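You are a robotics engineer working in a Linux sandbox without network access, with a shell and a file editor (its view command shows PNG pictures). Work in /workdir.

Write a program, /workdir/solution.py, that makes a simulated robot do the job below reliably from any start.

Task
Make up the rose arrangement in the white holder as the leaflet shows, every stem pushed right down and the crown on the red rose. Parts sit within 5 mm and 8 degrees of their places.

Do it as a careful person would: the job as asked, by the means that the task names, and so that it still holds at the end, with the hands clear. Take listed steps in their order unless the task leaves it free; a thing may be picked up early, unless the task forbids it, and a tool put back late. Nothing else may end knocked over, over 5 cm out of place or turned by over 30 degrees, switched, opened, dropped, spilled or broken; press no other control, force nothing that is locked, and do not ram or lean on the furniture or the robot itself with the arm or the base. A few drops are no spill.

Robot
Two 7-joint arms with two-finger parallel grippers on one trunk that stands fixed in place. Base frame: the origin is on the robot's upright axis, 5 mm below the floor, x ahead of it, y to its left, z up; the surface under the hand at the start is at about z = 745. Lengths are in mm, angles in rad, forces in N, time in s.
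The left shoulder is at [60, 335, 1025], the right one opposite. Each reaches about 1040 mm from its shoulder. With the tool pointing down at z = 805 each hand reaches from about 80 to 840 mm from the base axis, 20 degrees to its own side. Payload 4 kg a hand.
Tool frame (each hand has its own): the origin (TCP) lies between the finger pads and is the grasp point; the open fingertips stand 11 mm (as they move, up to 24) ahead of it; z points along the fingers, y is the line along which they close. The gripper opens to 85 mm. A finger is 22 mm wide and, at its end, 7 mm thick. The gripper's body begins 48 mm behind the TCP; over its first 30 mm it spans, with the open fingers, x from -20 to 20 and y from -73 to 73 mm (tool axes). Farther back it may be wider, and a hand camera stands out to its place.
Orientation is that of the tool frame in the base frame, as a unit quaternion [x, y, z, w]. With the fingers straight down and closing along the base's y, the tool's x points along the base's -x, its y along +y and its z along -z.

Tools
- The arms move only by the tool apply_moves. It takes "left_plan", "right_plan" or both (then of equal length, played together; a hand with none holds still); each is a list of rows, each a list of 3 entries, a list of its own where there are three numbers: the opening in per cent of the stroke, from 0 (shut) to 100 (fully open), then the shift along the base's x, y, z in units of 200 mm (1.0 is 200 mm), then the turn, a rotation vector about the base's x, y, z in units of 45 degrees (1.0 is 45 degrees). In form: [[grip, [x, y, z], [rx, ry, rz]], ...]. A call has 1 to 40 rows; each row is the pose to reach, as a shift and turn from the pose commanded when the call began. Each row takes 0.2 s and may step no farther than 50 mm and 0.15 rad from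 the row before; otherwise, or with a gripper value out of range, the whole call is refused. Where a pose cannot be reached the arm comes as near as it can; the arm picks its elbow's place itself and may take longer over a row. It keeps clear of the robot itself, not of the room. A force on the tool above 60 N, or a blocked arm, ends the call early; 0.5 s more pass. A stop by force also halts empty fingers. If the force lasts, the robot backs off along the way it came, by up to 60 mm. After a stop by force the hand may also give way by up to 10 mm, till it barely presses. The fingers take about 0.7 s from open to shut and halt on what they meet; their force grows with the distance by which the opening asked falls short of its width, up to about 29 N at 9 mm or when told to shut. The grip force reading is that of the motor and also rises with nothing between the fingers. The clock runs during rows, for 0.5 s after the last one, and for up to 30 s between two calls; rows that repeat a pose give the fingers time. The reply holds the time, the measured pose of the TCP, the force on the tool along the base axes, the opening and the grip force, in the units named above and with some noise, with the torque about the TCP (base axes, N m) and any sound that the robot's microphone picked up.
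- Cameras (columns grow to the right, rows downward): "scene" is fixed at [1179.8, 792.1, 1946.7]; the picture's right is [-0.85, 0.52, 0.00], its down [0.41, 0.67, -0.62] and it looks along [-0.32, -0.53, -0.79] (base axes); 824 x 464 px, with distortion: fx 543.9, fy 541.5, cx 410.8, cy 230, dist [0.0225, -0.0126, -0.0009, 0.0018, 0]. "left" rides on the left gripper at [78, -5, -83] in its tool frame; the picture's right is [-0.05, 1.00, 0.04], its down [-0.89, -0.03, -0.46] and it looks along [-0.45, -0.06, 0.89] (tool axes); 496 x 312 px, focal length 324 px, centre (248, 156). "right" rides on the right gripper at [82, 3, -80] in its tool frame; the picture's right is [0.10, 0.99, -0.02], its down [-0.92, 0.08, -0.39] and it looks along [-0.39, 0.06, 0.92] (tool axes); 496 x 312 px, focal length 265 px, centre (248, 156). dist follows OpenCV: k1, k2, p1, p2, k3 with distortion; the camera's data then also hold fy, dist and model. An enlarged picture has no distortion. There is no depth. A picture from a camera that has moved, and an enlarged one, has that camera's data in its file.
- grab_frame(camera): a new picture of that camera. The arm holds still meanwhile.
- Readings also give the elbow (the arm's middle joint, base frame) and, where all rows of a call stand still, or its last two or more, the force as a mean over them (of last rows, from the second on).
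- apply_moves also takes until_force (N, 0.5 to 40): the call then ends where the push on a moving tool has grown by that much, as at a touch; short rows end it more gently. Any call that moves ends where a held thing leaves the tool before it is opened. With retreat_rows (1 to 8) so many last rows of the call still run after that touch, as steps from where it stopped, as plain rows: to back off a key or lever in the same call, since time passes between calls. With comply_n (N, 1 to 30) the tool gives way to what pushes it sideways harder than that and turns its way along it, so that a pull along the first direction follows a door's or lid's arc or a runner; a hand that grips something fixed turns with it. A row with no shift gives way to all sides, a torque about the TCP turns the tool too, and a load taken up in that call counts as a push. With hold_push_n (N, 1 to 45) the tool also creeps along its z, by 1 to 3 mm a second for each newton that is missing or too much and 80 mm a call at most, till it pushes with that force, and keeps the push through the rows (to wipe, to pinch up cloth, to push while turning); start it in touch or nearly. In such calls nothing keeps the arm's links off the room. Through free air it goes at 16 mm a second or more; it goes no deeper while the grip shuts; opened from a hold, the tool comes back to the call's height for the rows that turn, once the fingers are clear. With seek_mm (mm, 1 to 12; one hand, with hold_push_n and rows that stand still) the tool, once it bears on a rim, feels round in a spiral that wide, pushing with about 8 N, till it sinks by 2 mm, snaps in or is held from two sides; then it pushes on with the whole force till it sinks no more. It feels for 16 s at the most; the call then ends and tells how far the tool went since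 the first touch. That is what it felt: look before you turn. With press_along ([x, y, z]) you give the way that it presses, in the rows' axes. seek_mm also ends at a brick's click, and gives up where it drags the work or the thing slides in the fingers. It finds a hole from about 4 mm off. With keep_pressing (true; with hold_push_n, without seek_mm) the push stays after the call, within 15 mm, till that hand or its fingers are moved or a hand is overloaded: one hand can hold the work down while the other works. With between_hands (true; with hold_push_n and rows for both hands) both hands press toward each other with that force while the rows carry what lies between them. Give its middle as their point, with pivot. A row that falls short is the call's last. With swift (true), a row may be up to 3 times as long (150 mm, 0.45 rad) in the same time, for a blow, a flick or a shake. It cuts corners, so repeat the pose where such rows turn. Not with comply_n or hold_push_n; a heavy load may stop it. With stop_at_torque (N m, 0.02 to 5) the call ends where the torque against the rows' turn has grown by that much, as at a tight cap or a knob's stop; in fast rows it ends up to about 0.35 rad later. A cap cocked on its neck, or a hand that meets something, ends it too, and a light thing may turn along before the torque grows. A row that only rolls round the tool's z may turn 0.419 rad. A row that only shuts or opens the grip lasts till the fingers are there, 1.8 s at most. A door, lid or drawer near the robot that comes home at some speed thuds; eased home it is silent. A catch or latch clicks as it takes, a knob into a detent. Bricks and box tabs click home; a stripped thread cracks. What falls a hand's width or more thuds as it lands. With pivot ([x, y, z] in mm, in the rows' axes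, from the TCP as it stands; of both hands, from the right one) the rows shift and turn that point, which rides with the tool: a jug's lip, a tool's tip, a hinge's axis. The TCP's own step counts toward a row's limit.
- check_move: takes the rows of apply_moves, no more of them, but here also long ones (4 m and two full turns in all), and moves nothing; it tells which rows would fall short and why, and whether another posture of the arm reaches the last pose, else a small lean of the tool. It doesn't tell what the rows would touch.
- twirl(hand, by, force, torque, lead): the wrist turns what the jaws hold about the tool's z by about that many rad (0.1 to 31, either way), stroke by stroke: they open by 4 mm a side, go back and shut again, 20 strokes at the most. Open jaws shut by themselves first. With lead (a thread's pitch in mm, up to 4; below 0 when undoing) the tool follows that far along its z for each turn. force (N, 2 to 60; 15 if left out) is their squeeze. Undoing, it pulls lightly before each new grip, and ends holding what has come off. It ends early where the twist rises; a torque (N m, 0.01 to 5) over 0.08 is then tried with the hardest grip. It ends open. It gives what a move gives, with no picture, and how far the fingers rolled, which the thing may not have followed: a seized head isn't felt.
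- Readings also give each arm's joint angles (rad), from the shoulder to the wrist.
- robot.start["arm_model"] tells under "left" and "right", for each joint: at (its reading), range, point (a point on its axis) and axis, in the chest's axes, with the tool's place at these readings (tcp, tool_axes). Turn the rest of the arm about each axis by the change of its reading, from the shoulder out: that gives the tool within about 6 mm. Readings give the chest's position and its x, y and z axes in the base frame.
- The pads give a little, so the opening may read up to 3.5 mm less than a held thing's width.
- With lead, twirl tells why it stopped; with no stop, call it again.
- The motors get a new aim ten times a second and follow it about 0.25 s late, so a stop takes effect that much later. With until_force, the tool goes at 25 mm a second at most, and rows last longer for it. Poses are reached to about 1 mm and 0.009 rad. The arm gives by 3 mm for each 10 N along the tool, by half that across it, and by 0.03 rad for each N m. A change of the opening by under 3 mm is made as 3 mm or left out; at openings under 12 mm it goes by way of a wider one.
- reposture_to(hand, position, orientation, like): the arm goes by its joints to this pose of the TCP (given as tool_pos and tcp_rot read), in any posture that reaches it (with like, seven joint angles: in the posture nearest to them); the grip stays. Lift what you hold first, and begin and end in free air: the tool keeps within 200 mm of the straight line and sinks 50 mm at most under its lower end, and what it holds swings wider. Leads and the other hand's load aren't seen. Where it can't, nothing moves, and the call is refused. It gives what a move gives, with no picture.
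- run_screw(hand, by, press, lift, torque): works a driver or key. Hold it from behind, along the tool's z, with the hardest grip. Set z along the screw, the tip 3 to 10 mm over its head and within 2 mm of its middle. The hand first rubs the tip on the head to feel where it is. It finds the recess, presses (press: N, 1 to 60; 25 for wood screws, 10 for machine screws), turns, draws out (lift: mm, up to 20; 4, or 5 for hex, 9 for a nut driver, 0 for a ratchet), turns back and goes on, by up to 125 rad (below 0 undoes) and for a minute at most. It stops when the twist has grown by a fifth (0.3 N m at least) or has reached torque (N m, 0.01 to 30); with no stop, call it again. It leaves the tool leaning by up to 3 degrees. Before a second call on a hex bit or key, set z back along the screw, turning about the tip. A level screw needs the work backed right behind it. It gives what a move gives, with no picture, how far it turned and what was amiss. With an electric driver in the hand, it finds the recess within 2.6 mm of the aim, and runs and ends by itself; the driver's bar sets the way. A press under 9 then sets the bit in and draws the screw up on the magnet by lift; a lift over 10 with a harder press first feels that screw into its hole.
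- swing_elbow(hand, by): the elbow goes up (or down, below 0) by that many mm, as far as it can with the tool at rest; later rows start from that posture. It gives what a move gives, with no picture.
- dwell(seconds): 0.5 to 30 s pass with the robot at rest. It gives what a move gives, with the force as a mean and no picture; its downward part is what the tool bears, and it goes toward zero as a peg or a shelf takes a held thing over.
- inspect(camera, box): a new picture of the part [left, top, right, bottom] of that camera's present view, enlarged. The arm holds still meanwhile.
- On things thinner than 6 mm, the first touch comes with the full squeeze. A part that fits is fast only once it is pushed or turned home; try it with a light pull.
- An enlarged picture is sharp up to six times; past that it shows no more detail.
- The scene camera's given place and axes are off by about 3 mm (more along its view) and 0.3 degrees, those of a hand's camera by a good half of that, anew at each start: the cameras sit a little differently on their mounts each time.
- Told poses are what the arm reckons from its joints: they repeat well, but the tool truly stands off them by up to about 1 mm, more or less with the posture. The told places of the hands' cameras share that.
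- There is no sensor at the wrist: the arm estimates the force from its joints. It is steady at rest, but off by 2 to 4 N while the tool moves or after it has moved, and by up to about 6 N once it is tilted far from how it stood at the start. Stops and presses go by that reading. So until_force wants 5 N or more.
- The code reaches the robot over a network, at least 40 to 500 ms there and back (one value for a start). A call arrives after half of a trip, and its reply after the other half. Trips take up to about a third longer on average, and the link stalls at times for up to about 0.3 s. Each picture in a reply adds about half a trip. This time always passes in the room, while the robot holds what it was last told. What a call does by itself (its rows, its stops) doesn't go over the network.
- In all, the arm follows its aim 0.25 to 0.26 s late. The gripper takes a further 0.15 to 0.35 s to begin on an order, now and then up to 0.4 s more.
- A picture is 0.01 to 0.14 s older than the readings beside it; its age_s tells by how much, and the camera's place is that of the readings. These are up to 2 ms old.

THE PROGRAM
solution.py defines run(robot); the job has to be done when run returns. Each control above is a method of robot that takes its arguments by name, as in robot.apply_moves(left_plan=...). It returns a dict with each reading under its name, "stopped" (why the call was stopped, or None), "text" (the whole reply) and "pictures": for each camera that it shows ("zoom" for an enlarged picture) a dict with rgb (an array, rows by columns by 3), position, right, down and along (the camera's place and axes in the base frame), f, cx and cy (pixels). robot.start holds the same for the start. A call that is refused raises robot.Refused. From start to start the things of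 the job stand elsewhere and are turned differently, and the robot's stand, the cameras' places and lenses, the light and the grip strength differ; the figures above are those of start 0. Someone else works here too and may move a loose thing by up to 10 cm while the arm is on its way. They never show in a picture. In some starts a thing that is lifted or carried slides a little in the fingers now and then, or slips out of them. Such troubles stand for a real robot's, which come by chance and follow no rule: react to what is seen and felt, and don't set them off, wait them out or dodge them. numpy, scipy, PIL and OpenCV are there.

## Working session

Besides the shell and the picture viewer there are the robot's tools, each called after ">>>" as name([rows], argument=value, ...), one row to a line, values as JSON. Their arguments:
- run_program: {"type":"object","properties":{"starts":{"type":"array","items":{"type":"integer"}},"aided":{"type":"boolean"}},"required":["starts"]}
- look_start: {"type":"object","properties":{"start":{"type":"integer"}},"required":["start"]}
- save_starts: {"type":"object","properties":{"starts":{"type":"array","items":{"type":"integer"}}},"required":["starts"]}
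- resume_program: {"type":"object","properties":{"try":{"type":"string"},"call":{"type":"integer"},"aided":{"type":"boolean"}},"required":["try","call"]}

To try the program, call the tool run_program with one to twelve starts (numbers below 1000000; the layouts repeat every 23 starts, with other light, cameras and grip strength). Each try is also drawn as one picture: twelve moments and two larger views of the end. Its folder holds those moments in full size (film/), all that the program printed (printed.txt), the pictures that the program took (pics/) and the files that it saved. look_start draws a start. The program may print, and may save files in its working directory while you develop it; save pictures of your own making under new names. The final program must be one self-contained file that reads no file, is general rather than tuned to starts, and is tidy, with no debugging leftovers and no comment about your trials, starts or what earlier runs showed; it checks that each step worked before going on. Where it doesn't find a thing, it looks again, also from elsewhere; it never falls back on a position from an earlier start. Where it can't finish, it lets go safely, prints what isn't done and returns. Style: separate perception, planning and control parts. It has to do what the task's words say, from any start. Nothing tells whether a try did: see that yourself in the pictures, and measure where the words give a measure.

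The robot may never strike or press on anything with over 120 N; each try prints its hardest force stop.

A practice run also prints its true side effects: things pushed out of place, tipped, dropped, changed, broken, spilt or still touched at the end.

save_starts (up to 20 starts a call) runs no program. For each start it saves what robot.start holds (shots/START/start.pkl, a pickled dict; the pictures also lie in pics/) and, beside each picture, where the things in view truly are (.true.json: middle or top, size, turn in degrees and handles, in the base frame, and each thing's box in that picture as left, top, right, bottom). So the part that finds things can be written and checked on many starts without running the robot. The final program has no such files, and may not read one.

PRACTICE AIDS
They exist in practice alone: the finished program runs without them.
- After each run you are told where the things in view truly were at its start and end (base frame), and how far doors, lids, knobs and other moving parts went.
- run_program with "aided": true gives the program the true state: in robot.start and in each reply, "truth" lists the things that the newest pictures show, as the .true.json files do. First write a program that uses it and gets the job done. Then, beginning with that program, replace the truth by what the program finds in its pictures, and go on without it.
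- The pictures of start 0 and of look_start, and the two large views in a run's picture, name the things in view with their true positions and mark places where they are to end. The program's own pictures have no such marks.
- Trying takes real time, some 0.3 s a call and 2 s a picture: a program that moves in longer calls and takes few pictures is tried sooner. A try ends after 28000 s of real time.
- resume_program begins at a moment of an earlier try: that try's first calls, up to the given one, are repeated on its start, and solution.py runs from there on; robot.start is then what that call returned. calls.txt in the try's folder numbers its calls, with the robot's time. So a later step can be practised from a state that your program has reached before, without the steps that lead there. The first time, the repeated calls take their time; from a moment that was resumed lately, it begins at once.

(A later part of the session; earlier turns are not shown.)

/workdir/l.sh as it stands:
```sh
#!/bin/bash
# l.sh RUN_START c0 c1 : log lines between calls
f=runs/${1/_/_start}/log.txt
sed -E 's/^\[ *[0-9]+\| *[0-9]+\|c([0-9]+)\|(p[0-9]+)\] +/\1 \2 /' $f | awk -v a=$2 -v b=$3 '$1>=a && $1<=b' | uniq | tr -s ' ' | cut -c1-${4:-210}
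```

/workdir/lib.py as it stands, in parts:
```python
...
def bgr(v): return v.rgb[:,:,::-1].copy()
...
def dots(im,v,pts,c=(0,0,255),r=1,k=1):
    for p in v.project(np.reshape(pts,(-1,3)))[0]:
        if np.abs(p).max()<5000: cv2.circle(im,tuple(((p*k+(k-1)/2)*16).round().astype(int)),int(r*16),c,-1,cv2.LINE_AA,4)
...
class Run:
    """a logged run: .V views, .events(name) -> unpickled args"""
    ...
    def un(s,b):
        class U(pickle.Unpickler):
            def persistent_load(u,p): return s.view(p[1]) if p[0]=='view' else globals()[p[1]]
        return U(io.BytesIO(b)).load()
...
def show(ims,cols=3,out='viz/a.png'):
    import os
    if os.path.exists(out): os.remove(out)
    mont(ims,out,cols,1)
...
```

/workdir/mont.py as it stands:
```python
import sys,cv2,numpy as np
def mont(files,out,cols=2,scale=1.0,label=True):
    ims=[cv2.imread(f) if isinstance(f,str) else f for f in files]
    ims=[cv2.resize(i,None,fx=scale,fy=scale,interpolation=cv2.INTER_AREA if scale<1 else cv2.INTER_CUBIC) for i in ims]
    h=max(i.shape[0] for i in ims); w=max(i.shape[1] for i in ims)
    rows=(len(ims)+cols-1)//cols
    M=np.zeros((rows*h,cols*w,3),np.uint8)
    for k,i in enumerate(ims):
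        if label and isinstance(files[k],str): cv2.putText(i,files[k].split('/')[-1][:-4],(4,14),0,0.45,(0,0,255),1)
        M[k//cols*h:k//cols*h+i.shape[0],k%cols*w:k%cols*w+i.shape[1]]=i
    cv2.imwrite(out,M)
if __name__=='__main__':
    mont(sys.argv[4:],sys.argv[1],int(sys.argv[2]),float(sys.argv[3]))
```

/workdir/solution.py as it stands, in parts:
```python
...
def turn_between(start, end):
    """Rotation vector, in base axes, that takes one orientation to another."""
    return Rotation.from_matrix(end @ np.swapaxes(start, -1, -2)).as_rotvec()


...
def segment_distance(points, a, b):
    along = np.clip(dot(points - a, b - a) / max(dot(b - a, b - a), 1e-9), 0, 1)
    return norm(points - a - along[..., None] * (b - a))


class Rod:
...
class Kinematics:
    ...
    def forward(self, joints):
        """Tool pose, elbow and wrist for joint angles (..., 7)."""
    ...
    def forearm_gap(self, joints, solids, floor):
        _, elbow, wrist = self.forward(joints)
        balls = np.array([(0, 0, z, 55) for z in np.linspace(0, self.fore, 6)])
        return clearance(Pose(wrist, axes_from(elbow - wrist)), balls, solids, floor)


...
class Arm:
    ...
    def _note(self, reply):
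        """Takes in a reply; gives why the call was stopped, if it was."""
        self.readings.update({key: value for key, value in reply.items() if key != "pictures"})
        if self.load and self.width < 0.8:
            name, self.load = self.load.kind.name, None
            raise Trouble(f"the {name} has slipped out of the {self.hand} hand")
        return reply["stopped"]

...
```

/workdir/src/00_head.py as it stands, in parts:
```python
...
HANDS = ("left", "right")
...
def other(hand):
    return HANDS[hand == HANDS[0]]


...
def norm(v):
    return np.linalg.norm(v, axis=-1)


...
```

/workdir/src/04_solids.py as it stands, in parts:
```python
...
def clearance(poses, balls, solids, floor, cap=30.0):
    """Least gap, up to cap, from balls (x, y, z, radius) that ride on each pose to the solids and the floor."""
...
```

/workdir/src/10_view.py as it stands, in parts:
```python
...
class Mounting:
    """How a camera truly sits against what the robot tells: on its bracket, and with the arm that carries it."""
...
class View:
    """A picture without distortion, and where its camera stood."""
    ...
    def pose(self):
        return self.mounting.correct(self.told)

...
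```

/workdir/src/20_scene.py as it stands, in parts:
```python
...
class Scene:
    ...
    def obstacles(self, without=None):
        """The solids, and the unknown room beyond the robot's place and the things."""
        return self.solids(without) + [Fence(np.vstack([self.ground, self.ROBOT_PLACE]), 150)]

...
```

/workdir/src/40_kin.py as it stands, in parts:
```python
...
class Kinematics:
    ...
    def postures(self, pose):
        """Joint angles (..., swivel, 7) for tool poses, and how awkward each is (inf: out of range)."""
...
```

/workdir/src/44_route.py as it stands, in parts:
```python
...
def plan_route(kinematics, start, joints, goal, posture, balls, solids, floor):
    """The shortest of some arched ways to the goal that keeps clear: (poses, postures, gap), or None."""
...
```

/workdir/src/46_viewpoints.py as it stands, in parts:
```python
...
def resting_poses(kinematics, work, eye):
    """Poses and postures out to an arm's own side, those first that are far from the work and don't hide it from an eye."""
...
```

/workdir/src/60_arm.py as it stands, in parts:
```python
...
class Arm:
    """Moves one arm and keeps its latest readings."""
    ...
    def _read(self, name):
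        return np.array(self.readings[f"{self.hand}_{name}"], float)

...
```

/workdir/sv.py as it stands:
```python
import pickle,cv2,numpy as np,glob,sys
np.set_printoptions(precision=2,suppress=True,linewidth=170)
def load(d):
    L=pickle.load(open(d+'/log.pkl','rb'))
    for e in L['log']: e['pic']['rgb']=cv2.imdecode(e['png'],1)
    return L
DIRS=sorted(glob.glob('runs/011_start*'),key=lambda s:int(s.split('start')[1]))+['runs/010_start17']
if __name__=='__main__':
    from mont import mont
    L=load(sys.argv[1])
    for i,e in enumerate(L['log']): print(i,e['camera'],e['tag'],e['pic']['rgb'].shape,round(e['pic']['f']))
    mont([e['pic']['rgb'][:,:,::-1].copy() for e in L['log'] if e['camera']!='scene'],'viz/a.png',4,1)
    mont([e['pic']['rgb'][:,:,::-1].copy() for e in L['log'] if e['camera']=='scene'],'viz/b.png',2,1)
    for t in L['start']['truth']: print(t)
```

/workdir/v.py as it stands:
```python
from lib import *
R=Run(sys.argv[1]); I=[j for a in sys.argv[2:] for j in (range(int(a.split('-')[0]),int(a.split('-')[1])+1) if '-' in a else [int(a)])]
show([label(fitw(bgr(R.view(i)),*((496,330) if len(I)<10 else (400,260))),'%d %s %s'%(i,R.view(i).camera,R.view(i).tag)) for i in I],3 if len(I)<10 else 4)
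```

```bash
cd /workdir && cat >> lib.py <<'EOF'
def arms_at(R,p):
    rd=dict(R.L['start']); rd.update(R.L['log'][p]['rd']); return {h:Arm(None,h,rd) for h in HANDS}
def scene_at(R,p):
    e=[e for e in R.L['events'] if e[0] in ('pick','seat') and e[1]<=p][-1]; return R.un(e[3])[0].scene
EOF
cat > t2.py <<'EOF'
from lib import *
np.set_printoptions(legacy="1.25",precision=2,suppress=True,linewidth=200)
for r,p,h in (('014_56',34,'right'),('014_56',35,'right'),('014_56',42,'right'),('014_56',49,'right'),('014_56',58,'right'),('014_55',87,'left')):
    R=Run(r); A=arms_at(R,p); s=scene_at(R,p); a=A[h]; b=A[other(h)]; K=a.kinematics
    solids=b.kinematics.solids(b.joints,25)+s.obstacles(); floor=s.table+50
    o,c=K.postures(a.pose)
    print(r,p,h,'pos',a.pose.p,'z',a.pose.z,'q',a.joints,'elbow',a._read('elbow'),'gap',clearance(a.pose,a.balls,solids,floor))
    print('   nearest',o[norm(o-a.joints).argmin()],c)
    for goal,post in resting_poses(K,s.ground,np.array([1180,792,1946.]))[:2]:
        rt=plan_route(K,a.pose,a.joints,goal,post,a.balls,solids,floor); print('   ',post,rt and rt[2])
print(K.limits, K.upper,K.fore,K.hand,K.frame,K.signs)
EOF
python3 t2.py; python3 v.py 014_56 33-35 40-42 47-49
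```

```text
014_56 34 right pos [ 373.5 -544.3 1134.2] z [-0.  0. -1.] q [ 0.36  0.3   1.35  1.43 -0.3   1.64  0.35] elbow [ 186.9 -293.  1424. ] gap 30.0
   nearest [ 0.35  0.45  1.51  1.4  -0.45  1.7   0.49] [0.01 0.09 0.21 0.39 0.88 1.05 2.15  inf  inf]
    [-0.6   0.16 -0.    1.4  -0.    1.58  0.  ] inf
    [-0.86  0.16 -0.    1.4  -0.    1.58  0.  ] inf
014_56 35 right pos [ 480.9  335.6 1017.8] z [ 0.45  0.82 -0.35] q [ 0.43  0.96 -0.99  1.61  2.57  0.56 -0.37] elbow [ 373.9 -195.8 1271. ] gap 30.0
   nearest [ 0.44  0.9  -0.93  1.63  2.58  0.53 -0.44] [0.96 1.01  inf 0.28  inf 0.55  inf 0.97  inf]
    [-0.6   0.16 -0.    1.4  -0.    1.58  0.  ] inf
    [-0.86  0.16 -0.    1.4  -0.    1.58  0.  ] inf
014_56 42 right pos [642.3 284.2 981.2] z [-0.02  0.98 -0.2 ] q [ 0.14  1.58 -1.61  0.85  0.41  0.64  0.28] elbow [ 477.9 -282.  1026.8] gap 27.58934090243443
   nearest [ 0.12  1.48 -1.42  0.88  0.09  0.62  0.43] [0.   0.06 0.18 0.24 0.73 0.55 1.64 0.97 3.24]
    [-0.6   0.16 -0.    1.4  -0.    1.58  0.  ] inf
    [-0.86  0.16 -0.    1.4  -0.    1.58  0.  ] inf
014_56 49 right pos [487.9 413.6 972.5] z [ 0.67  0.69 -0.26] q [-1.49 -1.24 -1.99  1.34  0.37 -0.34 -0.16] elbow [  13.1   66.9 1156. ] gap 26.244314168322976
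   nearest [ 0.78  1.1  -0.8   1.37  2.5   0.9  -0.81] [0.   0.06  inf 0.24  inf 0.56  inf 1.16  inf]
    [-0.6   0.16 -0.    1.4  -0.    1.58  0.  ] None
    [-0.86  0.16 -0.    1.4  -0.    1.58  0.  ] None
014_56 58 right pos [488.4 411.9 966.9] z [ 0.67  0.69 -0.27] q [-1.49 -1.24 -2.    1.34  0.37 -0.34 -0.17] elbow [  12.9   68.  1154. ] gap 30.0
   nearest [ 0.78  1.1  -0.8   1.37  2.49  0.9  -0.81] [0.   0.06  inf 0.24  inf 0.56  inf 1.15  inf]
    [-0.6   0.16 -0.    1.4  -0.    1.58  0.  ] None
    [-0.86  0.16 -0.    1.4  -0.    1.58  0.  ] None
014_55 87 left pos [567.6 -54.5 964.1] z [ 0.15 -0.57 -0.81] q [-0.13  0.85 -1.06  1.49 -2.66 -0.67  0.46] elbow [ 367.9  379.9 1307. ] gap 15.86567496056071
   nearest [ 0.42  0.59 -0.    1.51 -0.74  0.75 -1.77] [0.   0.18 0.06 0.73 0.26 1.64 1.47 3.21  inf]
    [-0.86  0.16 -0.    1.4  -0.    1.58  0.  ] None
    [-1.12  0.16 -0.    1.4  -0.    1.58  0.  ] None
[[-3.05  3.05]
 [-2.2   2.2 ]
 [-3.05  3.05]
 [ 0.03  2.53]
 [-3.05  3.05]
 [-2.04  2.04]
 [-3.05  3.05]] 420.7553814073782 314.34700279125695 309.500010099336 [[ 1. -0.  0.]
 [ 0.  1. -0.]
 [-0.  0.  1.]] [-1.  1.  1.  1.  1.  1.  1.]
```

View /workdir/viz/a.png

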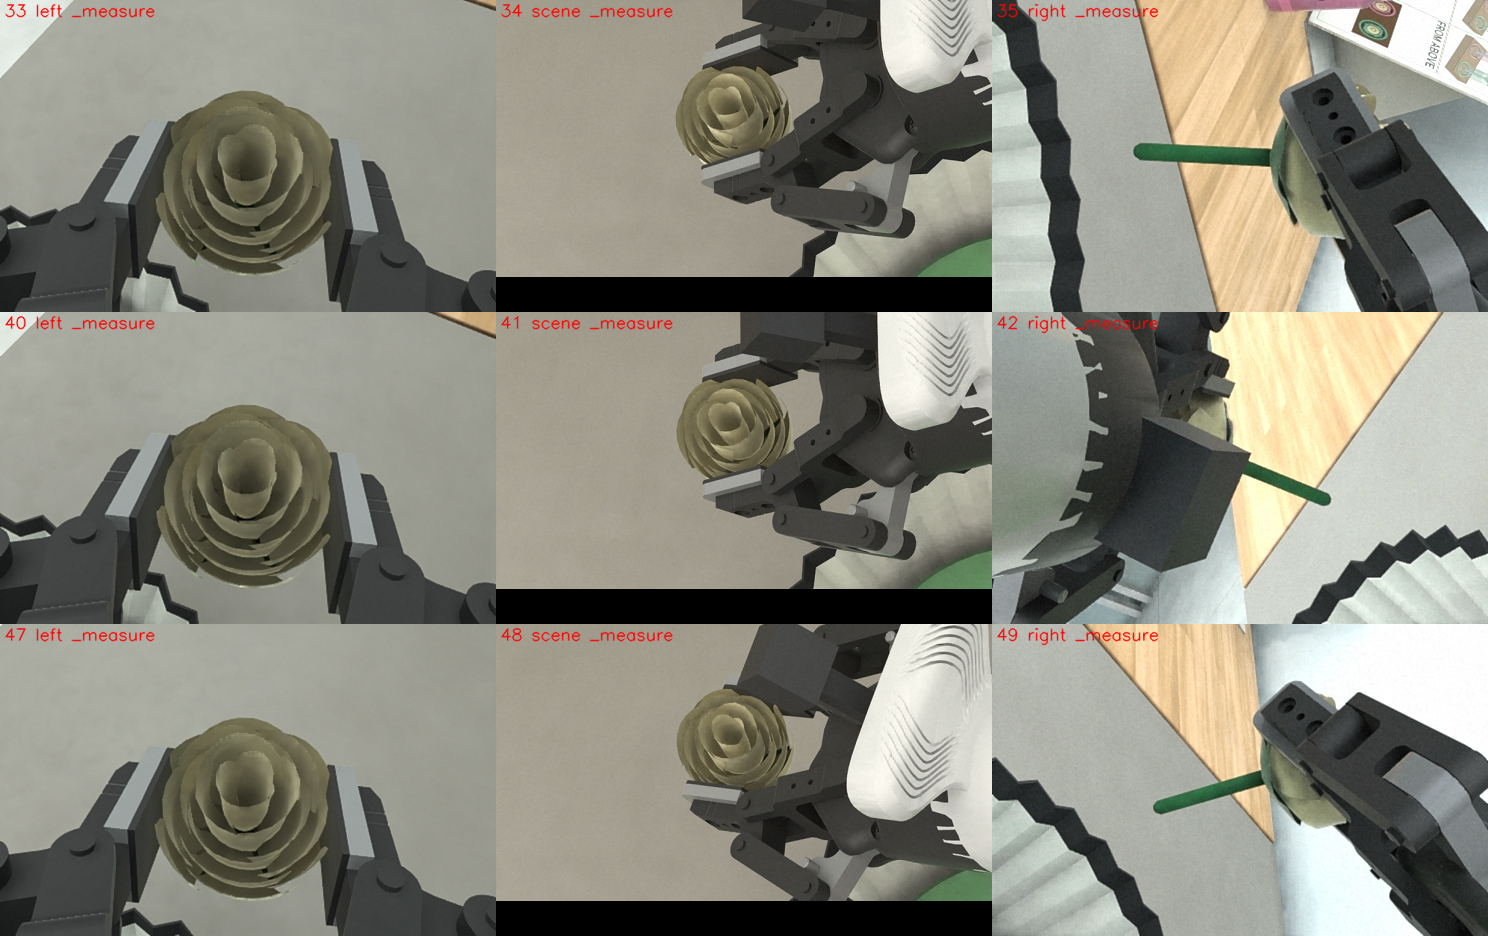

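```bash
cd /workdir && cat > exp/rp.py <<'EOF'

import time,pickle
def run(robot):
    rd=dict(robot.start); A={h:Arm(robot,h,rd) for h in HANDS}; rng=np.random.default_rng(int(rd['left_tool_pos'][0]*10)); OUT=[]
    h=HANDS[int(rd['left_tool_pos'][0]*10)%2]; a=A[h]; b=A[other(h)]; K=a.kinematics
    for n in range(45):
        solids=b.kinematics.solids(b.joints,25)+[Rod(np.array([0,0,0.]),np.array([0,0,1500.]),100)]
        size=rng.choice([0.15,0.4,0.8,1.5,2.5])
        for k in range(5000):
            q=a.joints+size*rng.uniform(-1,1,7)*[0.7,0.4,0.7,0.5,1,1,1]
            if not((q>K.limits[:,0]+.1)&(q<K.limits[:,1]-.1)).all(): continue
            Q=np.linspace(a.joints,q,20); P=K.forward(Q)[0]
            if P.p[:,0].min()<200 or P.p[:,0].max()>700 or np.abs(P.p[:,1]).max()>700 or P.p[:,2].max()>1500: continue
            if clearance(P,a.balls,solids,1060).min()>5 and K.forearm_gap(Q,solids,1060).min()>5: break
        else: continue
        dev=segment_distance(P.p,P.p[0],P.p[-1]).max(); sink=min(P.p[0,2],P.p[-1,2])-P.p[:,2].min(); q0=a.joints; t0=time.time(); s0=rd['time']
        try:
            r=robot.reposture_to(hand=h,position=P.p[-1].tolist(),orientation=Rotation.from_matrix(P.r[-1]).as_quat().tolist(),like=q.tolist()); a._note(r)
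            msg='qerr %.2f perr %.1f %.3f sim %.1f real %.1f %s'%(np.abs(a.joints-q).max(),norm(a.pose.p-P.p[-1]),norm(turn_between(a.pose.r,P.r[-1])),r['time']-s0,time.time()-t0,r['stopped'] or '')
            if n==0: msg+=r['text'][:300]
        except robot.Refused as e: msg='REFUSED %s real %.1f'%(e,time.time()-t0)
        print('dq %.2f len %3d rot %.1f dev %3d sink %3d'%(np.abs(q-q0).max(),norm(np.diff(P.p,axis=0)).sum(),norm(turn_between(P.r[:-1],P.r[1:])).sum(),dev,sink),msg,file=open('log.txt','a'))
EOF
cat src/*.py exp/rp.py > solution.py
```

```text
(no output)
```

>>> run_program(starts=[0,1], aided=true)

```text
start 0: the program ran to its end; ended at 76 s after 32 calls; force stops 0; side effects: none; picture: runs/015_start0/film.png
truly, at the start (base frame, mm): flower holder middle [701.0, 57.0, 795.0], turned -56.0 degrees; pleated frill middle [858.0, 329.0, 778.0], turned -150.0 degrees; cream stem rose middle [396.0, -123.0, 767.0], turned 24.0 degrees; cream stem rose middle [409.0, -306.0, 767.0], turned -133.0 degrees; cream stem rose middle [658.0, -44.0, 783.0], turned 163.0 degrees; cream stem rose middle [581.0, -195.0, 795.0], turned 162.0 degrees; cream stem rose middle [651.0, -195.0, 795.0], turned -63.0 degrees; cream stem rose middle [619.0, -256.0, 795.0], turned -6.0 degrees; red stem rose middle [548.0, -259.0, 808.0], turned -111.0 degrees; butterfly pick middle [720.0, -192.0, 818.0], turned -118.0 degrees; butterfly pick middle [688.0, -253.0, 818.0], turned -118.0 degrees; butterfly pick middle [656.0, -313.0, 818.0], turned -118.0 degrees; little crown middle [727.0, 223.0, 756.0], turned -138.0 degrees; stem block middle [599.0, -206.0, 764.0], turned -118.0 degrees
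truly, at the end (base frame, mm): flower holder middle [701.0, 57.0, 795.0], turned -56.0 degrees; pleated frill middle [858.0, 329.0, 778.0], turned -150.0 degrees; cream stem rose middle [396.0, -123.0, 767.0], turned 24.0 degrees; cream stem rose middle [409.0, -306.0, 767.0], turned -133.0 degrees; cream stem rose middle [658.0, -44.0, 783.0], turned 163.0 degrees; cream stem rose middle [581.0, -195.0, 795.0], turned 162.0 degrees; cream stem rose middle [651.0, -195.0, 795.0], turned -63.0 degrees; cream stem rose middle [619.0, -256.0, 795.0], turned -6.0 degrees; red stem rose middle [548.0, -259.0, 808.0], turned -111.0 degrees; butterfly pick middle [720.0, -192.0, 818.0], turned -118.0 degrees; butterfly pick middle [688.0, -253.0, 818.0], turned -118.0 degrees; butterfly pick middle [656.0, -313.0, 818.0], turned -118.0 degrees; little crown middle [727.0, 223.0, 756.0], turned -138.0 degrees

start 1: the program ran to its end; ended at 0 s after 0 calls; force stops 0; side effects: none; picture: runs/015_start1/film.png
truly, at the start (base frame, mm): flower holder middle [530.0, 117.0, 791.0], turned -50.0 degrees; pleated frill middle [460.0, 409.0, 775.0], turned -118.0 degrees; cream stem rose middle [400.0, -77.0, 792.0], turned 99.0 degrees; cream stem rose middle [384.0, -165.0, 783.0], turned 128.0 degrees; cream stem rose middle [460.0, -32.0, 792.0], turned -148.0 degrees; cream stem rose middle [472.0, -105.0, 792.0], turned -96.0 degrees; cream stem rose middle [528.0, -54.0, 792.0], turned -63.0 degrees; cream stem rose middle [588.0, -248.0, 763.0], turned -101.0 degrees; red stem rose middle [458.0, -272.0, 763.0], turned -91.0 degrees; butterfly pick middle [583.0, -11.0, 816.0], turned -81.0 degrees; butterfly pick middle [594.0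, -80.0, 816.0], turned -81.0 degrees; butterfly pick middle [605.0, -149.0, 816.0], turned -81.0 degrees; little crown middle [343.0, 134.0, 751.0], turned -75.0 degrees; stem block middle [494.0, -99.0, 760.0], turned -81.0 degrees
truly, at the end (base frame, mm): flower holder middle [530.0, 117.0, 791.0], turned -50.0 degrees; pleated frill middle [460.0, 409.0, 775.0], turned -118.0 degrees; cream stem rose middle [400.0, -77.0, 792.0], turned 99.0 degrees; cream stem rose middle [384.0, -165.0, 783.0], turned 128.0 degrees; cream stem rose middle [460.0, -32.0, 792.0], turned -148.0 degrees; cream stem rose middle [472.0, -105.0, 792.0], turned -96.0 degrees; cream stem rose middle [528.0, -54.0, 792.0], turned -63.0 degrees; cream stem rose middle [588.0, -248.0, 763.0], turned -101.0 degrees; red stem rose middle [458.0, -272.0, 763.0], turned -91.0 degrees; butterfly pick middle [583.0, -11.0, 816.0], turned -81.0 degrees; butterfly pick middle [594.0, -80.0, 816.0], turned -81.0 degrees; butterfly pick middle [605.0, -149.0, 816.0], turned -81.0 degrees; little crown middle [343.0, 134.0, 751.0], turned -75.0 degrees; stem block middle [494.0, -99.0, 760.0], turned -81.0 degrees
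```

```bash
cd /workdir && cat runs/015_start*/log.txt | grep ^dq | sort | cut -c1-200
```

```text
dq 0.08 len  75 rot 0.1 dev   1 sink   0 qerr 0.02 perr 1.2 0.005 sim 1.8 real 0.8 
dq 0.09 len  53 rot 0.1 dev   0 sink   0 qerr 0.15 perr 0.4 0.005 sim 1.8 real 0.9 
dq 0.10 len  55 rot 0.2 dev   1 sink   0 qerr 0.06 perr 0.5 0.002 sim 1.1 real 0.5 
dq 0.11 len  44 rot 0.1 dev   0 sink   0 qerr 0.02 perr 0.1 0.006 sim 1.9 real 3.0 
dq 0.12 len  46 rot 0.1 dev   0 sink   0 qerr 0.08 perr 0.6 0.003 sim 1.9 real 0.8 
dq 0.12 len  75 rot 0.2 dev   1 sink   0 qerr 0.04 perr 0.1 0.005 sim 1.1 real 0.9 
dq 0.13 len  56 rot 0.2 dev   1 sink   0 qerr 0.12 perr 0.3 0.003 sim 2.2 real 1.3 
dq 0.14 len  60 rot 0.2 dev   1 sink   0 qerr 0.12 perr 1.1 0.005 sim 1.3 real 1.0 
dq 0.15 len  52 rot 0.2 dev   0 sink   0 qerr 0.02 perr 0.9 0.002 sim 1.3 real 0.5 
dq 0.22 len 120 rot 0.5 dev   6 sink   0 qerr 0.02 perr 0.9 0.006 sim 1.4 real 0.7 
dq 0.26 len 237 rot 0.6 dev  14 sink   0 qerr 0.14 perr 0.8 0.007 sim 2.0 real 0.9 
dq 0.30 len 130 rot 0.2 dev   5 sink   0 qerr 0.14 perr 1.0 0.008 sim 1.6 real 0.7 
dq 0.35 len 190 rot 0.7 dev  15 sink   0 qerr 0.01 perr 0.6 0.005 sim 1.8 real 1.1 
dq 0.38 len 388 rot 0.8 dev  37 sink   0 qerr 0.01 perr 0.6 0.005 sim 1.8 real 0.8 
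dq 0.39 len  57 rot 0.4 dev   1 sink   0 qerr 0.09 perr 0.4 0.004 sim 2.0 real 1.2 
dq 0.40 len 474 rot 0.8 dev  53 sink   0 qerr 0.08 perr 0.9 0.005 sim 2.8 real 1.2 
dq 0.43 len 425 rot 1.0 dev  49 sink   0 qerr 0.02 perr 0.9 0.002 sim 2.6 real 1.6 
dq 0.46 len 206 rot 0.9 dev  13 sink   0 qerr 0.03 perr 0.8 0.004 sim 2.9 real 1.5 
dq 0.51 len 354 rot 1.1 dev  40 sink   0 qerr 0.01 perr 0.8 0.005 sim 2.1 real 1.0 
dq 0.53 len 325 rot 1.0 dev  31 sink   0 qerr 0.14 perr 0.5 0.005 sim 2.9 real 1.3 
dq 0.54 len 386 rot 0.8 dev  31 sink   0 qerr 0.09 perr 1.2 0.002 sim 2.8 real 1.6 
dq 0.57 len 310 rot 0.9 dev  16 sink   0 REFUSED it found no way there; nothing moved real 0.1
dq 0.58 len 246 rot 0.8 dev   9 sink   0 qerr 0.12 perr 0.6 0.003 sim 2.2 real 1.3 
dq 0.65 len 351 rot 0.8 dev  34 sink   0 qerr 0.02 perr 0.5 0.003 sim 2.7 real 1.2 
dq 0.69 len 237 rot 0.2 dev  25 sink   0 qerr 0.05 perr 0.7 0.005 sim 3.0 real 1.7 
dq 0.81 len 247 rot 1.2 dev  28 sink   0 qerr 0.05 perr 0.8 0.005 sim 3.1 real 1.4 
dq 0.94 len 388 rot 1.0 dev  33 sink   0 qerr 0.07 perr 0.7 0.005 sim 3.1 real 1.5 
dq 0.98 len 387 rot 1.3 dev  46 sink  13 qerr 0.17 perr 0.4 0.006 sim 4.3 real 1.9 
dq 1.04 len 217 rot 0.7 dev  67 sink   0 qerr 0.13 perr 0.7 0.004 sim 3.8 real 1.9 
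dq 1.05 len 395 rot 1.5 dev  43 sink   1 qerr 0.05 perr 0.3 0.002 sim 3.9 real 2.0 
dq 1.13 len 377 rot 1.2 dev  82 sink   0 qerr 0.02 perr 0.2 0.002 sim 4.0 real 1.9 time: 4.0
dq 1.39 len 199 rot 0.9 dev  49 sink  14 qerr 0.06 perr 0.8 0.003 sim 4.7 real 2.1 
```

```bash
cd /workdir && cat > t2.py <<'EOF'
from lib import *
np.set_printoptions(legacy="1.25",precision=2,suppress=True,linewidth=200)
ims=[]
for n in (0,1,2,3,5,8):
    S=pickle.load(open('shots/%d/start.pkl'%n,'rb')); v=View(S['pictures']['scene'],Mounting()); im=bgr(v); print(n,v.pose.p)
    for x,c in ((0,(0,0,255)),(-100,(255,0,0))): dots(im,v,np.array([(x,0,z) for z in range(600,1700,100)],float),c,2)
    for y in (-335,335): dots(im,v,np.array([(60,y,z) for z in (741,1025)],float),(0,255,0),3)
    ims.append(im)
show(ims,2)
EOF
python3 t2.py; ./l.sh 014_51 100 116
```

```text
0 [1179.8  792.1 1946.7]
1 [-573.5  440.2 1740.8]
2 [ 630.4 1195.  1922.9]
3 [  63.8   48.8 1695.7]
5 [ 148.  -904.4 1637.2]
8 [  59.4   26.  1687.9]
100 p33 shut 2.9
101 p33 seat ('frill', 0.0)
106 p35 held 2 False tip moved [1.5 2. 1.9] swung 1.1 ERR [ 0.2 -2.2 2.3] tilt 1.0/0
106 p35 ! NoWay there is no clear way for the right arm
107 p35 cm right hand would fall short: row 29, 30, 31, 32, 33, 34, 35, 36 (row 29: the arm would meet the robot's body; short by 8.0 mm and 0.035 rad; another posture of the arm reaches the last pose)
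108 p35 reposture
109 p35 cm right hand would fall short: row 21, 22, 23, 24, 25, 26, 27, 28 (row 21: the arm would meet the robot's body; short by 9.0 mm and 0.052 rad; no clear posture reaches the last pose from here; it does 
110 p35 reposture
111 p35 cm right hand would fall short: row 13, 14, 15, 16, 17, 18, 19, 20 (row 13: the arm would meet the robot's body; short by 8.0 mm and 0.035 rad; no clear posture reaches the last pose from here; it does 
112 p35 reposture
113 p35 cm right hand would fall short: row 5, 6, 7, 8, 9, 10, 11, 12 (row 5: the arm would meet the robot's body; short by 9.0 mm and 0.052 rad; no clear posture reaches the last pose from here; it does with t
114 p35 ! NoWay the right arm can't change its posture: it found no way there; nothing moved
```

View /workdir/viz/a.png

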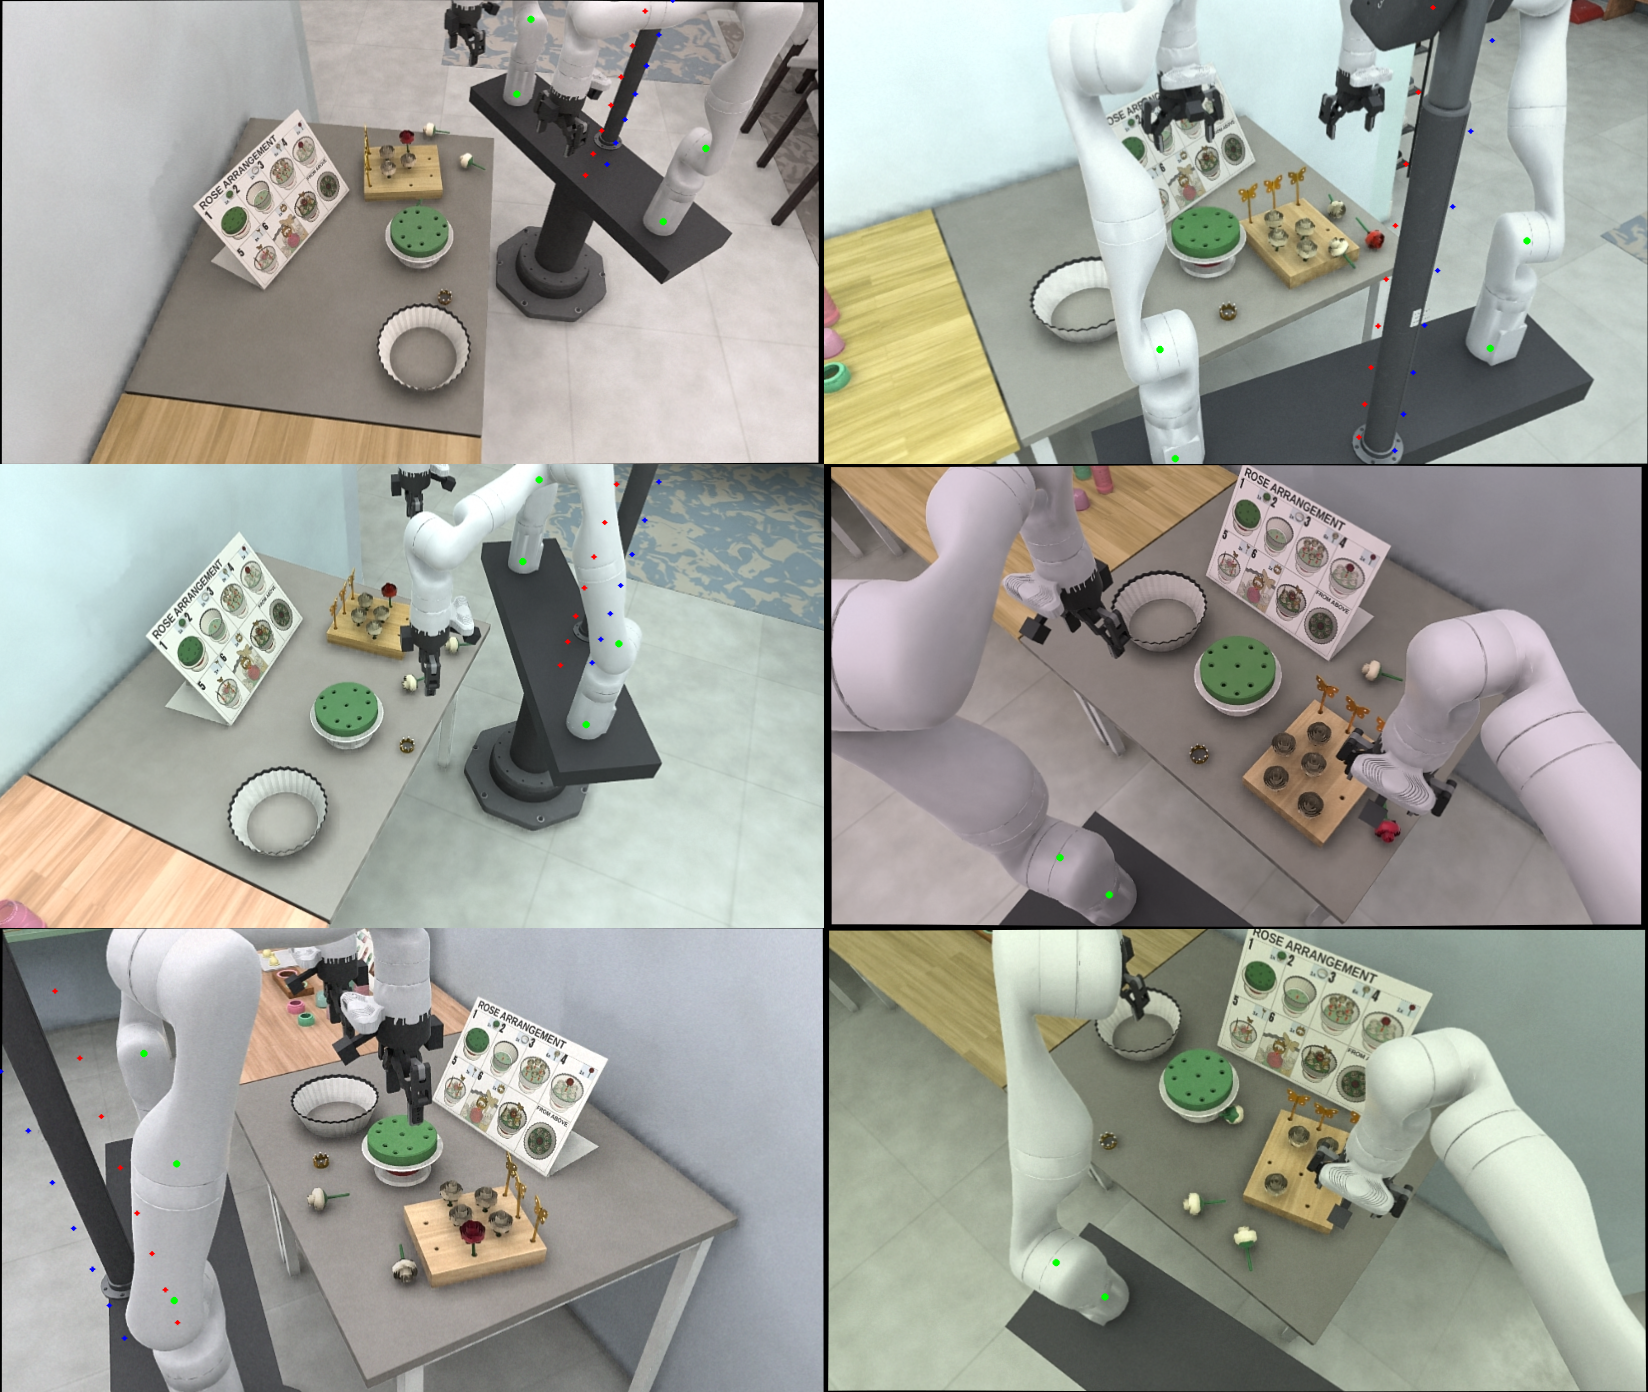

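```bash
cd /workdir; for s in 48 52 59 49 67 54; do echo == $s; ./l.sh 014_$s 0 900 170 | grep -E "CHECK (butt|crown|red)|REGRIP" | sed -E 's/\| seat.*//; s/CHECK //; s/\^\([-0-9]+,[-0-9]+,[0-9]+//' ; done | head -80
```

```text
== 48
472 p110 red rose 0 True red t2|81/81) flaws 2.9 3.7 0.0 ERR [-0.7 -0. 3. ] tilt 2.4/2 
503 p117 butterfly 8 True but t1|59/58) flaws 1.9 2.7 -0.1 ERR [-1.9 3.9 1.3] tilt 1.4/4 yaw -1 
534 p124 butterfly 9 True but t0|75/44) flaws 1.7 0.7 -1.3 ERR [-0.9 1.6 1. ] tilt 0.3/1 yaw -0 
569 p131 butterfly 7 True but t2|75/64) flaws -0.2 4.3 0.8 ERR [-0. 1.5 -0.9] tilt 2.2/2 yaw 1 
569 p131 REGRIP left but t2|75/64) cost 0.3 lean 9 w23
585 p134 butterfly 7 True but t2|75/65) flaws -0.4 4.8 -0.1 ERR [ 0.3 1.3 -1. ] tilt 2.4/2 yaw -0 
585 p134 REGRIP left but t2|75/65) cost 0.3 lean 9 w23
601 p137 butterfly 7 True but t0|76/71) flaws -0.1 1.8 -0.1 ERR [-0.3 0. -0.7] tilt 0.9/1 yaw 1 
639 p144 crown crown True cro t1|83/79) flaws 0.8 1.6 0.0 ERR [-0.3 -0.7 0.2] tilt 1.3/0 
== 52
354 p81 red rose 0 True red t1|82/81) flaws 2.1 2.6 0.0 ERR [0.2 0.7 1.2] tilt 1.6/3 
385 p88 butterfly 7 True but t3|62/58) flaws -0.3 7.5 -3.6 ERR [-1.5 -0.6 -1.8] tilt 3.8/5 yaw -2 
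385 p88 REGRIP left but t3|62/58) cost 0.1 lean 9 w23
401 p91 butterfly 7 True but t1|62/60) flaws 0.0 2.2 -2.8 ERR [-0. 2.2 -0.7] tilt 1.1/1 yaw -0 
432 p98 butterfly 8 True but t2|79/51) flaws -0.2 4.5 -0.2 ERR [ 0.1 -2. -0.8] tilt 2.3/4 yaw 0 
432 p98 REGRIP left but t2|79/51) cost 0.3 lean 10 w23
448 p101 butterfly 8 True but t2|80/46) flaws -0.2 4.6 1.4 ERR [-1.2 -1.8 -0.8] tilt 2.4/3 yaw -0 
448 p101 REGRIP left but t2|80/46) cost 0.2 lean 10 w23
464 p104 butterfly 8 True but t1|81/41) flaws 1.7 3.5 -0.1 ERR [-0.1 0.6 1.1] tilt 1.8/1 yaw 0 
495 p111 butterfly 9 False ERR [ 5. -2.8 -1.7] tilt 0.0/3 yaw 0
499 p113 butterfly 9 True but t3|71/44) flaws -0.2 6.3 0.4 ERR [ 1.6 -1.4 -1.8] tilt 3.0/3 yaw 1 
499 p113 REGRIP left but t3|71/44) cost 0.1 lean 10 w23
515 p116 butterfly 9 True but t3|45/27) flaws -0.3 7.3 -2.6 ERR [ 2.2 -0.9 -1.8] tilt 3.5/5 yaw 1 
515 p116 REGRIP left but t3|45/27) cost 0.1 lean 10 w23
531 p119 butterfly 9 True but t3|49/24) flaws -0.2 6.7 0.6 ERR [ 2.1 1.5 -1.8] tilt 3.2/4 yaw 0 
531 p119 REGRIP left but t3|49/24) cost 0.1 lean 10 w23
547 p122 butterfly 9 True but t0|50/41) flaws 0.0 1.9 1.3 ERR [-0.7 1.1 -0.6] tilt 1.0/1 yaw 1 
581 p129 crown crown True cro t0|74/70) flaws 2.1 3.9 0.0 ERR [0.2 1.2 1. ] tilt 0.7/4 
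== 59
351 p80 red rose 0 True red t3|75/68) flaws 2.0 5.6 0.0 ERR [-0.3 -0.5 1.2] tilt 3.5/3 
391 p88 butterfly 7 True but t1|72/24) flaws 0.1 2.1 -5.6 ERR [ 2.2 -1.5 -1. ] tilt 1.1/0 yaw -7 
391 p88 REGRIP left but t1|72/24) cost 0.0 lean 9 w23
407 p91 butterfly 7 True but t2|60/48) flaws 2.6 5.6 3.8 ERR [-1.8 -2.7 1.5] tilt 2.7/3 yaw 1 
407 p91 REGRIP left but t2|60/48) cost 0.1 lean 9 w23
416 p94 butterfly 7 True but t4|73/30) flaws -0.5 9.6 -5.9 ERR [-5.4 3.1 -1.5] tilt 4.6/3 yaw -9 
416 p94 REGRIP left but t4|73/30) cost 0.1 lean 9 w23
434 p97 butterfly 7 True but t1|54/37) flaws 0.6 2.8 1.6 ERR [ 0.4 -2.2 -0.4] tilt 1.3/1 yaw -0 
465 p104 butterfly 8 True but t0|70/63) flaws -0.0 1.9 1.1 ERR [ 0.4 -1.1 -1.1] tilt 0.9/1 yaw -1 
496 p111 butterfly 9 True but t1|81/43) flaws -0.1 2.9 -0.1 ERR [ 0.4 -2.2 -1.2] tilt 1.4/2 yaw 0 
580 p126 crown crown True cro t3|75/72) flaws -0.5 4.8 0.0 ERR [ 0.3 0.9 -2.5] tilt 3.8/3 
580 p126 REGRIP left cro t3|75/72) cost 0.0 lean 0 w53
596 p129 crown crown True cro t3|72/69) flaws -1.2 0.9 0.0 ERR [ 0.3 0.4 -3.2] tilt 3.0/2 
== 49
391 p92 red rose 0 True red t1|83/83) flaws 3.6 3.2 0.0 ERR [-1.3 -0.4 2.6] tilt 1.9/2 
422 p99 butterfly 7 True but t0|68/67) flaws -0.0 0.7 -0.9 ERR [-0.1 -1.5 -1.3] tilt 0.3/0 yaw -0 
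453 p106 butterfly 8 True but t0|77/72) flaws 0.4 0.6 -0.7 ERR [-0.1 -0.8 -0.9] tilt 0.3/1 yaw 0 
484 p113 butterfly 9 True but t0|67/45) flaws 0.9 1.8 0.6 ERR [-1.2 -0.3 -0.3] tilt 0.8/0 yaw 1 
518 p120 crown crown True cro t0|75/72) flaws 3.8 4.4 0.0 ERR [-0.8 0. 2.2] tilt 1.0/1 
518 p120 REGRIP left cro t0|75/72) cost 0.0 lean 0 w53
534 p123 crown crown True cro t3|78/70) flaws 5.4 7.2 0.0 ERR [-0. -0.5 3.7] tilt 3.4/2 
574 p137 crown crown True cro t2|79/75) flaws 5.2 7.3 0.0 ERR [ 0. -0.4 3.5] tilt 2.9/2 
578 p139 crown crown True cro t0|79/69) flaws 5.4 6.9 0.0 ERR [-0.4 -0.6 3.7] tilt 0.8/2 
616 p153 crown crown True cro t3|79/71) flaws 5.4 7.2 0.0 ERR [-0. -0.5 3.8] tilt 3.3/2 
620 p155 crown crown True cro t2|79/74) flaws 5.4 7.1 0.0 ERR [-0.2 -0.5 3.7] tilt 2.5/2 
== 67
509 p114 red rose 0 True red t1|83/77) flaws 0.2 2.2 0.0 ERR [-0.1 -0.7 -0.8] tilt 1.3/2 
542 p121 butterfly 8 True but t0|76/57) flaws -0.2 1.6 -0.5 ERR [ 0.1 -0.1 -1.3] tilt 0.7/0 yaw -1 
575 p128 butterfly 9 True but t1|75/32) flaws -0.2 3.9 -1.3 ERR [-0.2 1.6 -1.3] tilt 1.8/1 yaw -0 
616 p136 butterfly 7 True but t0|59/58) flaws -0.3 2.1 -4.1 ERR [-1.5 1. -1.4] tilt 1.0/1 yaw -0 
650 p143 crown crown True cro t3|77/70) flaws 1.8 4.2 0.0 ERR [0.1 0.1 0.4] tilt 3.0/2 
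650 p143 REGRIP right cro t3|77/70) cost 0.5 lean -19 w53
666 p146 crown crown True cro t1|78/71) flaws 3.3 3.7 0.0 ERR [ 0.6 -0.9 1.9] tilt 1.8/1 
== 54
479 p101 red rose 0 True red t2|75/67) flaws 0.6 3.8 0.0 ERR [-0.9 -0.5 -0.1] tilt 2.2/3 
510 p108 butterfly 8 True but t2|79/76) flaws -0.0 6.3 -1.9 ERR [ 1.2 2.6 -0.8] tilt 3.0/4 yaw -0 
510 p108 REGRIP left but t2|79/76) cost 0.1 lean 9 w23
526 p111 butterfly 8 True but t0|76/72) flaws 0.5 0.5 -0.3 ERR [ 0.3 -0.5 -0.4] tilt 0.2/0 yaw 2 
557 p118 butterfly 7 True but t1|76/75) flaws -0.1 3.5 -2.3 ERR [-1. -0.5 -1. ] tilt 1.6/2 yaw -1 
588 p125 butterfly 9 True but t2|69/61) flaws 1.2 6.2 -0.3 ERR [ 0.8 -1. 0.4] tilt 2.8/2 yaw 1 
588 p125 REGRIP left but t2|69/61) cost 0.1 lean 9 w23
604 p128 butterfly 9 True but t0|68/67) flaws 0.5 1.8 -0.2 ERR [ 0.4 -1.2 -0.3] tilt 0.8/1 yaw 1 
640 p135 crown crown True cro t2|72/66) flaws -0.4 1.8 0.0 ERR [-0.3 -2.4 -2.3] tilt 2.9/1 
```

```bash
cd /workdir && cat > hm.py <<'EOF'
import re,sys,glob
for d in sorted(glob.glob('runs/%s_start*'%sys.argv[1])):
    last=None; ctx=''; out=[]
    for l in open(d+'/log.txt'):
        if 'PICK' in l or 'REGRIP' in l or 'SHOVE' in l: ctx=re.sub(r'\(.*\)| cost \S+| direct \S+','',l.split('] ',1)[1].strip())
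        m=re.search(r'c(\d+)\|.*holder \w+ .*\(\[?(\S+), (\S+?)\]?, (\S+)\)',l)
        if m:
            p=[float(x) for x in m.groups()[1:]]
            if last and max(abs(a-b) for a,b in zip(p,last))>1: out.append('c%s %s %s'%(m[1],[int(a-b) for a,b in zip(p,last)],ctx))
            last=p
    print(d[-3:],' | '.join(out))
EOF
python3 hm.py 014; ./l.sh 014_59 407 420 200;  ./l.sh 014_59 496 580 150 | grep -v holder; ./l.sh 014_52 547 581 170;  ./l.sh 014_51 455 470 170
```

```text
t46 
t48 
t49 
t51 
t52 
t54 
t55 
t56 
t57 
t59 c434 [1, -1, -2] REGRIP left but^ lean 9 w23
t60 
t67 
407 p91 holder True [456.1 510.7 844.3] -42.0 ([456.0, 512.0], 78.0)
407 p91 CHECK butterfly 7 True but^(506,560,921 t2|60/48) flaws 2.6 5.6 3.8 ERR [-1.8 -2.7 1.5] tilt 2.7/3 yaw 1 | seat ERR [-4.9 -2.4 -1.1] tilt 0.0/3 yaw -3
407 p91 REGRIP left but^(506,560,921 t2|60/48) cost 0.1 lean 9 w23
411 p92 again but^(502,565,921 t2|61/61) 0.61 moved [-3.7 4.8 0.1] ERR [-3.9 0.1 1.6] tilt 2.4/3 yaw 1
411 p92 ! NoWay the butterfly lies a little otherwise
416 p94 holder True [456.1 510.7 844.3] -42.0 ([456.0, 512.0], 78.0)
416 p94 CHECK butterfly 7 True but^(500,570,918 t4|73/30) flaws -0.5 9.6 -5.9 ERR [-5.4 3.1 -1.5] tilt 4.6/3 yaw -9 | seat ERR [-4.9 -2.4 -1.1] tilt 0.0/3 yaw -3
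416 p94 REGRIP left but^(500,570,918 t4|73/30) cost 0.1 lean 9 w23
496 p111 CHECK butterfly 9 True but^(476,448,918 t1|81/43) flaws -0.1 2.9 -0.1 ERR [ 0.4 -2.2 -1.2] tilt 1.4/2 yaw 0 | seat ERR [ 0.5 -3.8 -1.1] tilt 
496 p111 PICK right cro(308,444,752 t0|64/62) cost 14.1 lean 19 w53 direct False
506 p112 again cro(308,444,752 t0|74/74) 0.75 moved [0.3 0.6 0. ] ERR [ 0.7 -0.3 -0.2] tilt 0.0/0
510 p112 shut 36.7
511 p112 LAY [364.1 370. 770.4]
516 p112 push left 1.8 F [-1.1 0. 1.2] w 36.7
519 p112 push left 3.0 F [-1.9 -0.3 1.5] w 36.7
545 p119 stock True 7 lea(819,584,1022 t0|77/53) blo(467,233,740 t0|83/79) cro(366,373,752 t0|75/68)
545 p119 PICK left cro(366,373,752 t0|75/68) cost 2.5 lean 9 w53 direct True
551 p120 again cro(365,374,752 t0|75/74) 0.75 moved [-0.1 0.3 0. ] ERR [-0. -0.7 -0.2] tilt 0.0/0
555 p120 shut 37.1
556 p120 seat ('crown', 1.2)
561 p122 held 2 True tip moved [ 1.3 -1.3 2.5] swung 0.8 ERR [ 1. -0.7 -2.9] tilt 0.8/0
561 p122 seat ('crown', 1.2)
571 p124 stop stopped in row 11 (left hand): the force on the tool changed by as much as was asked; the commanded pose now lies on the row's line, as 
572 p124 shut 37.1
572 p124 push left 7.6 F [-0.9 -0.8 1.3] w 37.1
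580 p126 CHECK crown crown True cro^(453,512,912 t3|75/72) flaws -0.5 4.8 0.0 ERR [ 0.3 0.9 -2.5] tilt 3.8/3 | seat ERR [ 3.4 -2.8 -2. ] tilt 0.0/3
580 p126 REGRIP left cro^(453,512,912 t3|75/72) cost 0.0 lean 0 w53
547 p122 holder True [689.6 221.3 844.6] 57.5 ([691.0, 219.0], -63.0)
547 p122 CHECK butterfly 9 True but^(747,249,916 t0|50/41) flaws 0.0 1.9 1.3 ERR [-0.7 1.1 -0.6] tilt 1.0/1 yaw 1 | seat ERR [-1. 2.2 -0.7] tilt 0.0/1 yaw -1
547 p122 PICK left cro(536,316,755 t0|63/62) cost 1.5 lean 0 w52 direct True
553 p123 again cro(536,317,755 t0|76/76) 0.77 moved [0.3 0.3 0. ] ERR [0.5 1. 0.3] tilt 0.0/0
557 p123 shut 36.1
558 p123 seat ('crown', 1.2)
563 p125 held 2 True tip moved [-0.2 -1. 2.9] swung 0.4 ERR [ 1.1 0.7 -3.2] tilt 0.4/0
563 p125 seat ('crown', 1.2)
569 p127 holder True [689.6 221.3 844.6] 57.5 ([691.0, 219.0], -63.0)
573 p127 push left 0.8 F [-0.5 0.2 1.4] w 36.1
581 p129 holder True [689.6 221.3 844.6] 57.5 ([691.0, 219.0], -63.0)
581 p129 CHECK crown crown True cro^(686,223,912 t0|74/70) flaws 2.1 3.9 0.0 ERR [0.2 1.2 1. ] tilt 0.7/4 | seat ERR [ 3.6 -0.7 -1.1] tilt 0.0/4
458 p105 holder True [526. 106.9 844.2] 26.7 ([526.0, 107.0], -93.0)
458 p105 CHECK butterfly 8 True but^(492,52,914 t0|77/66) flaws -0.3 1.8 1.6 ERR [-0.4 -0.3 0.3] tilt 0.9/0 yaw 1 | seat ERR [-1. 0.6 0.6] tilt 0.0/0 yaw -0
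458 p105 PICK right but^(655,-218,865 t3|45/44) cost 0.1 lean 9 w23 direct True
462 p106 again but^(656,-219,866 t2|65/65) 0.66 moved [ 0.3 -0.8 0.2] ERR [-3. 7.8 1.5] tilt 2.9/4 yaw 22
465 p106 stop stopped in row 6 (right hand): the force on the tool changed by as much as was asked; the commanded pose now lies on the row's line, as far along as the too
465 p106 push left 30.3 F [-0.5 0.4 1.4] w 22.8
467 p106 ! Trouble the fingers didn't get to the butterfly
467 p106 Setback: the fingers didn't get to the butterfly.
```

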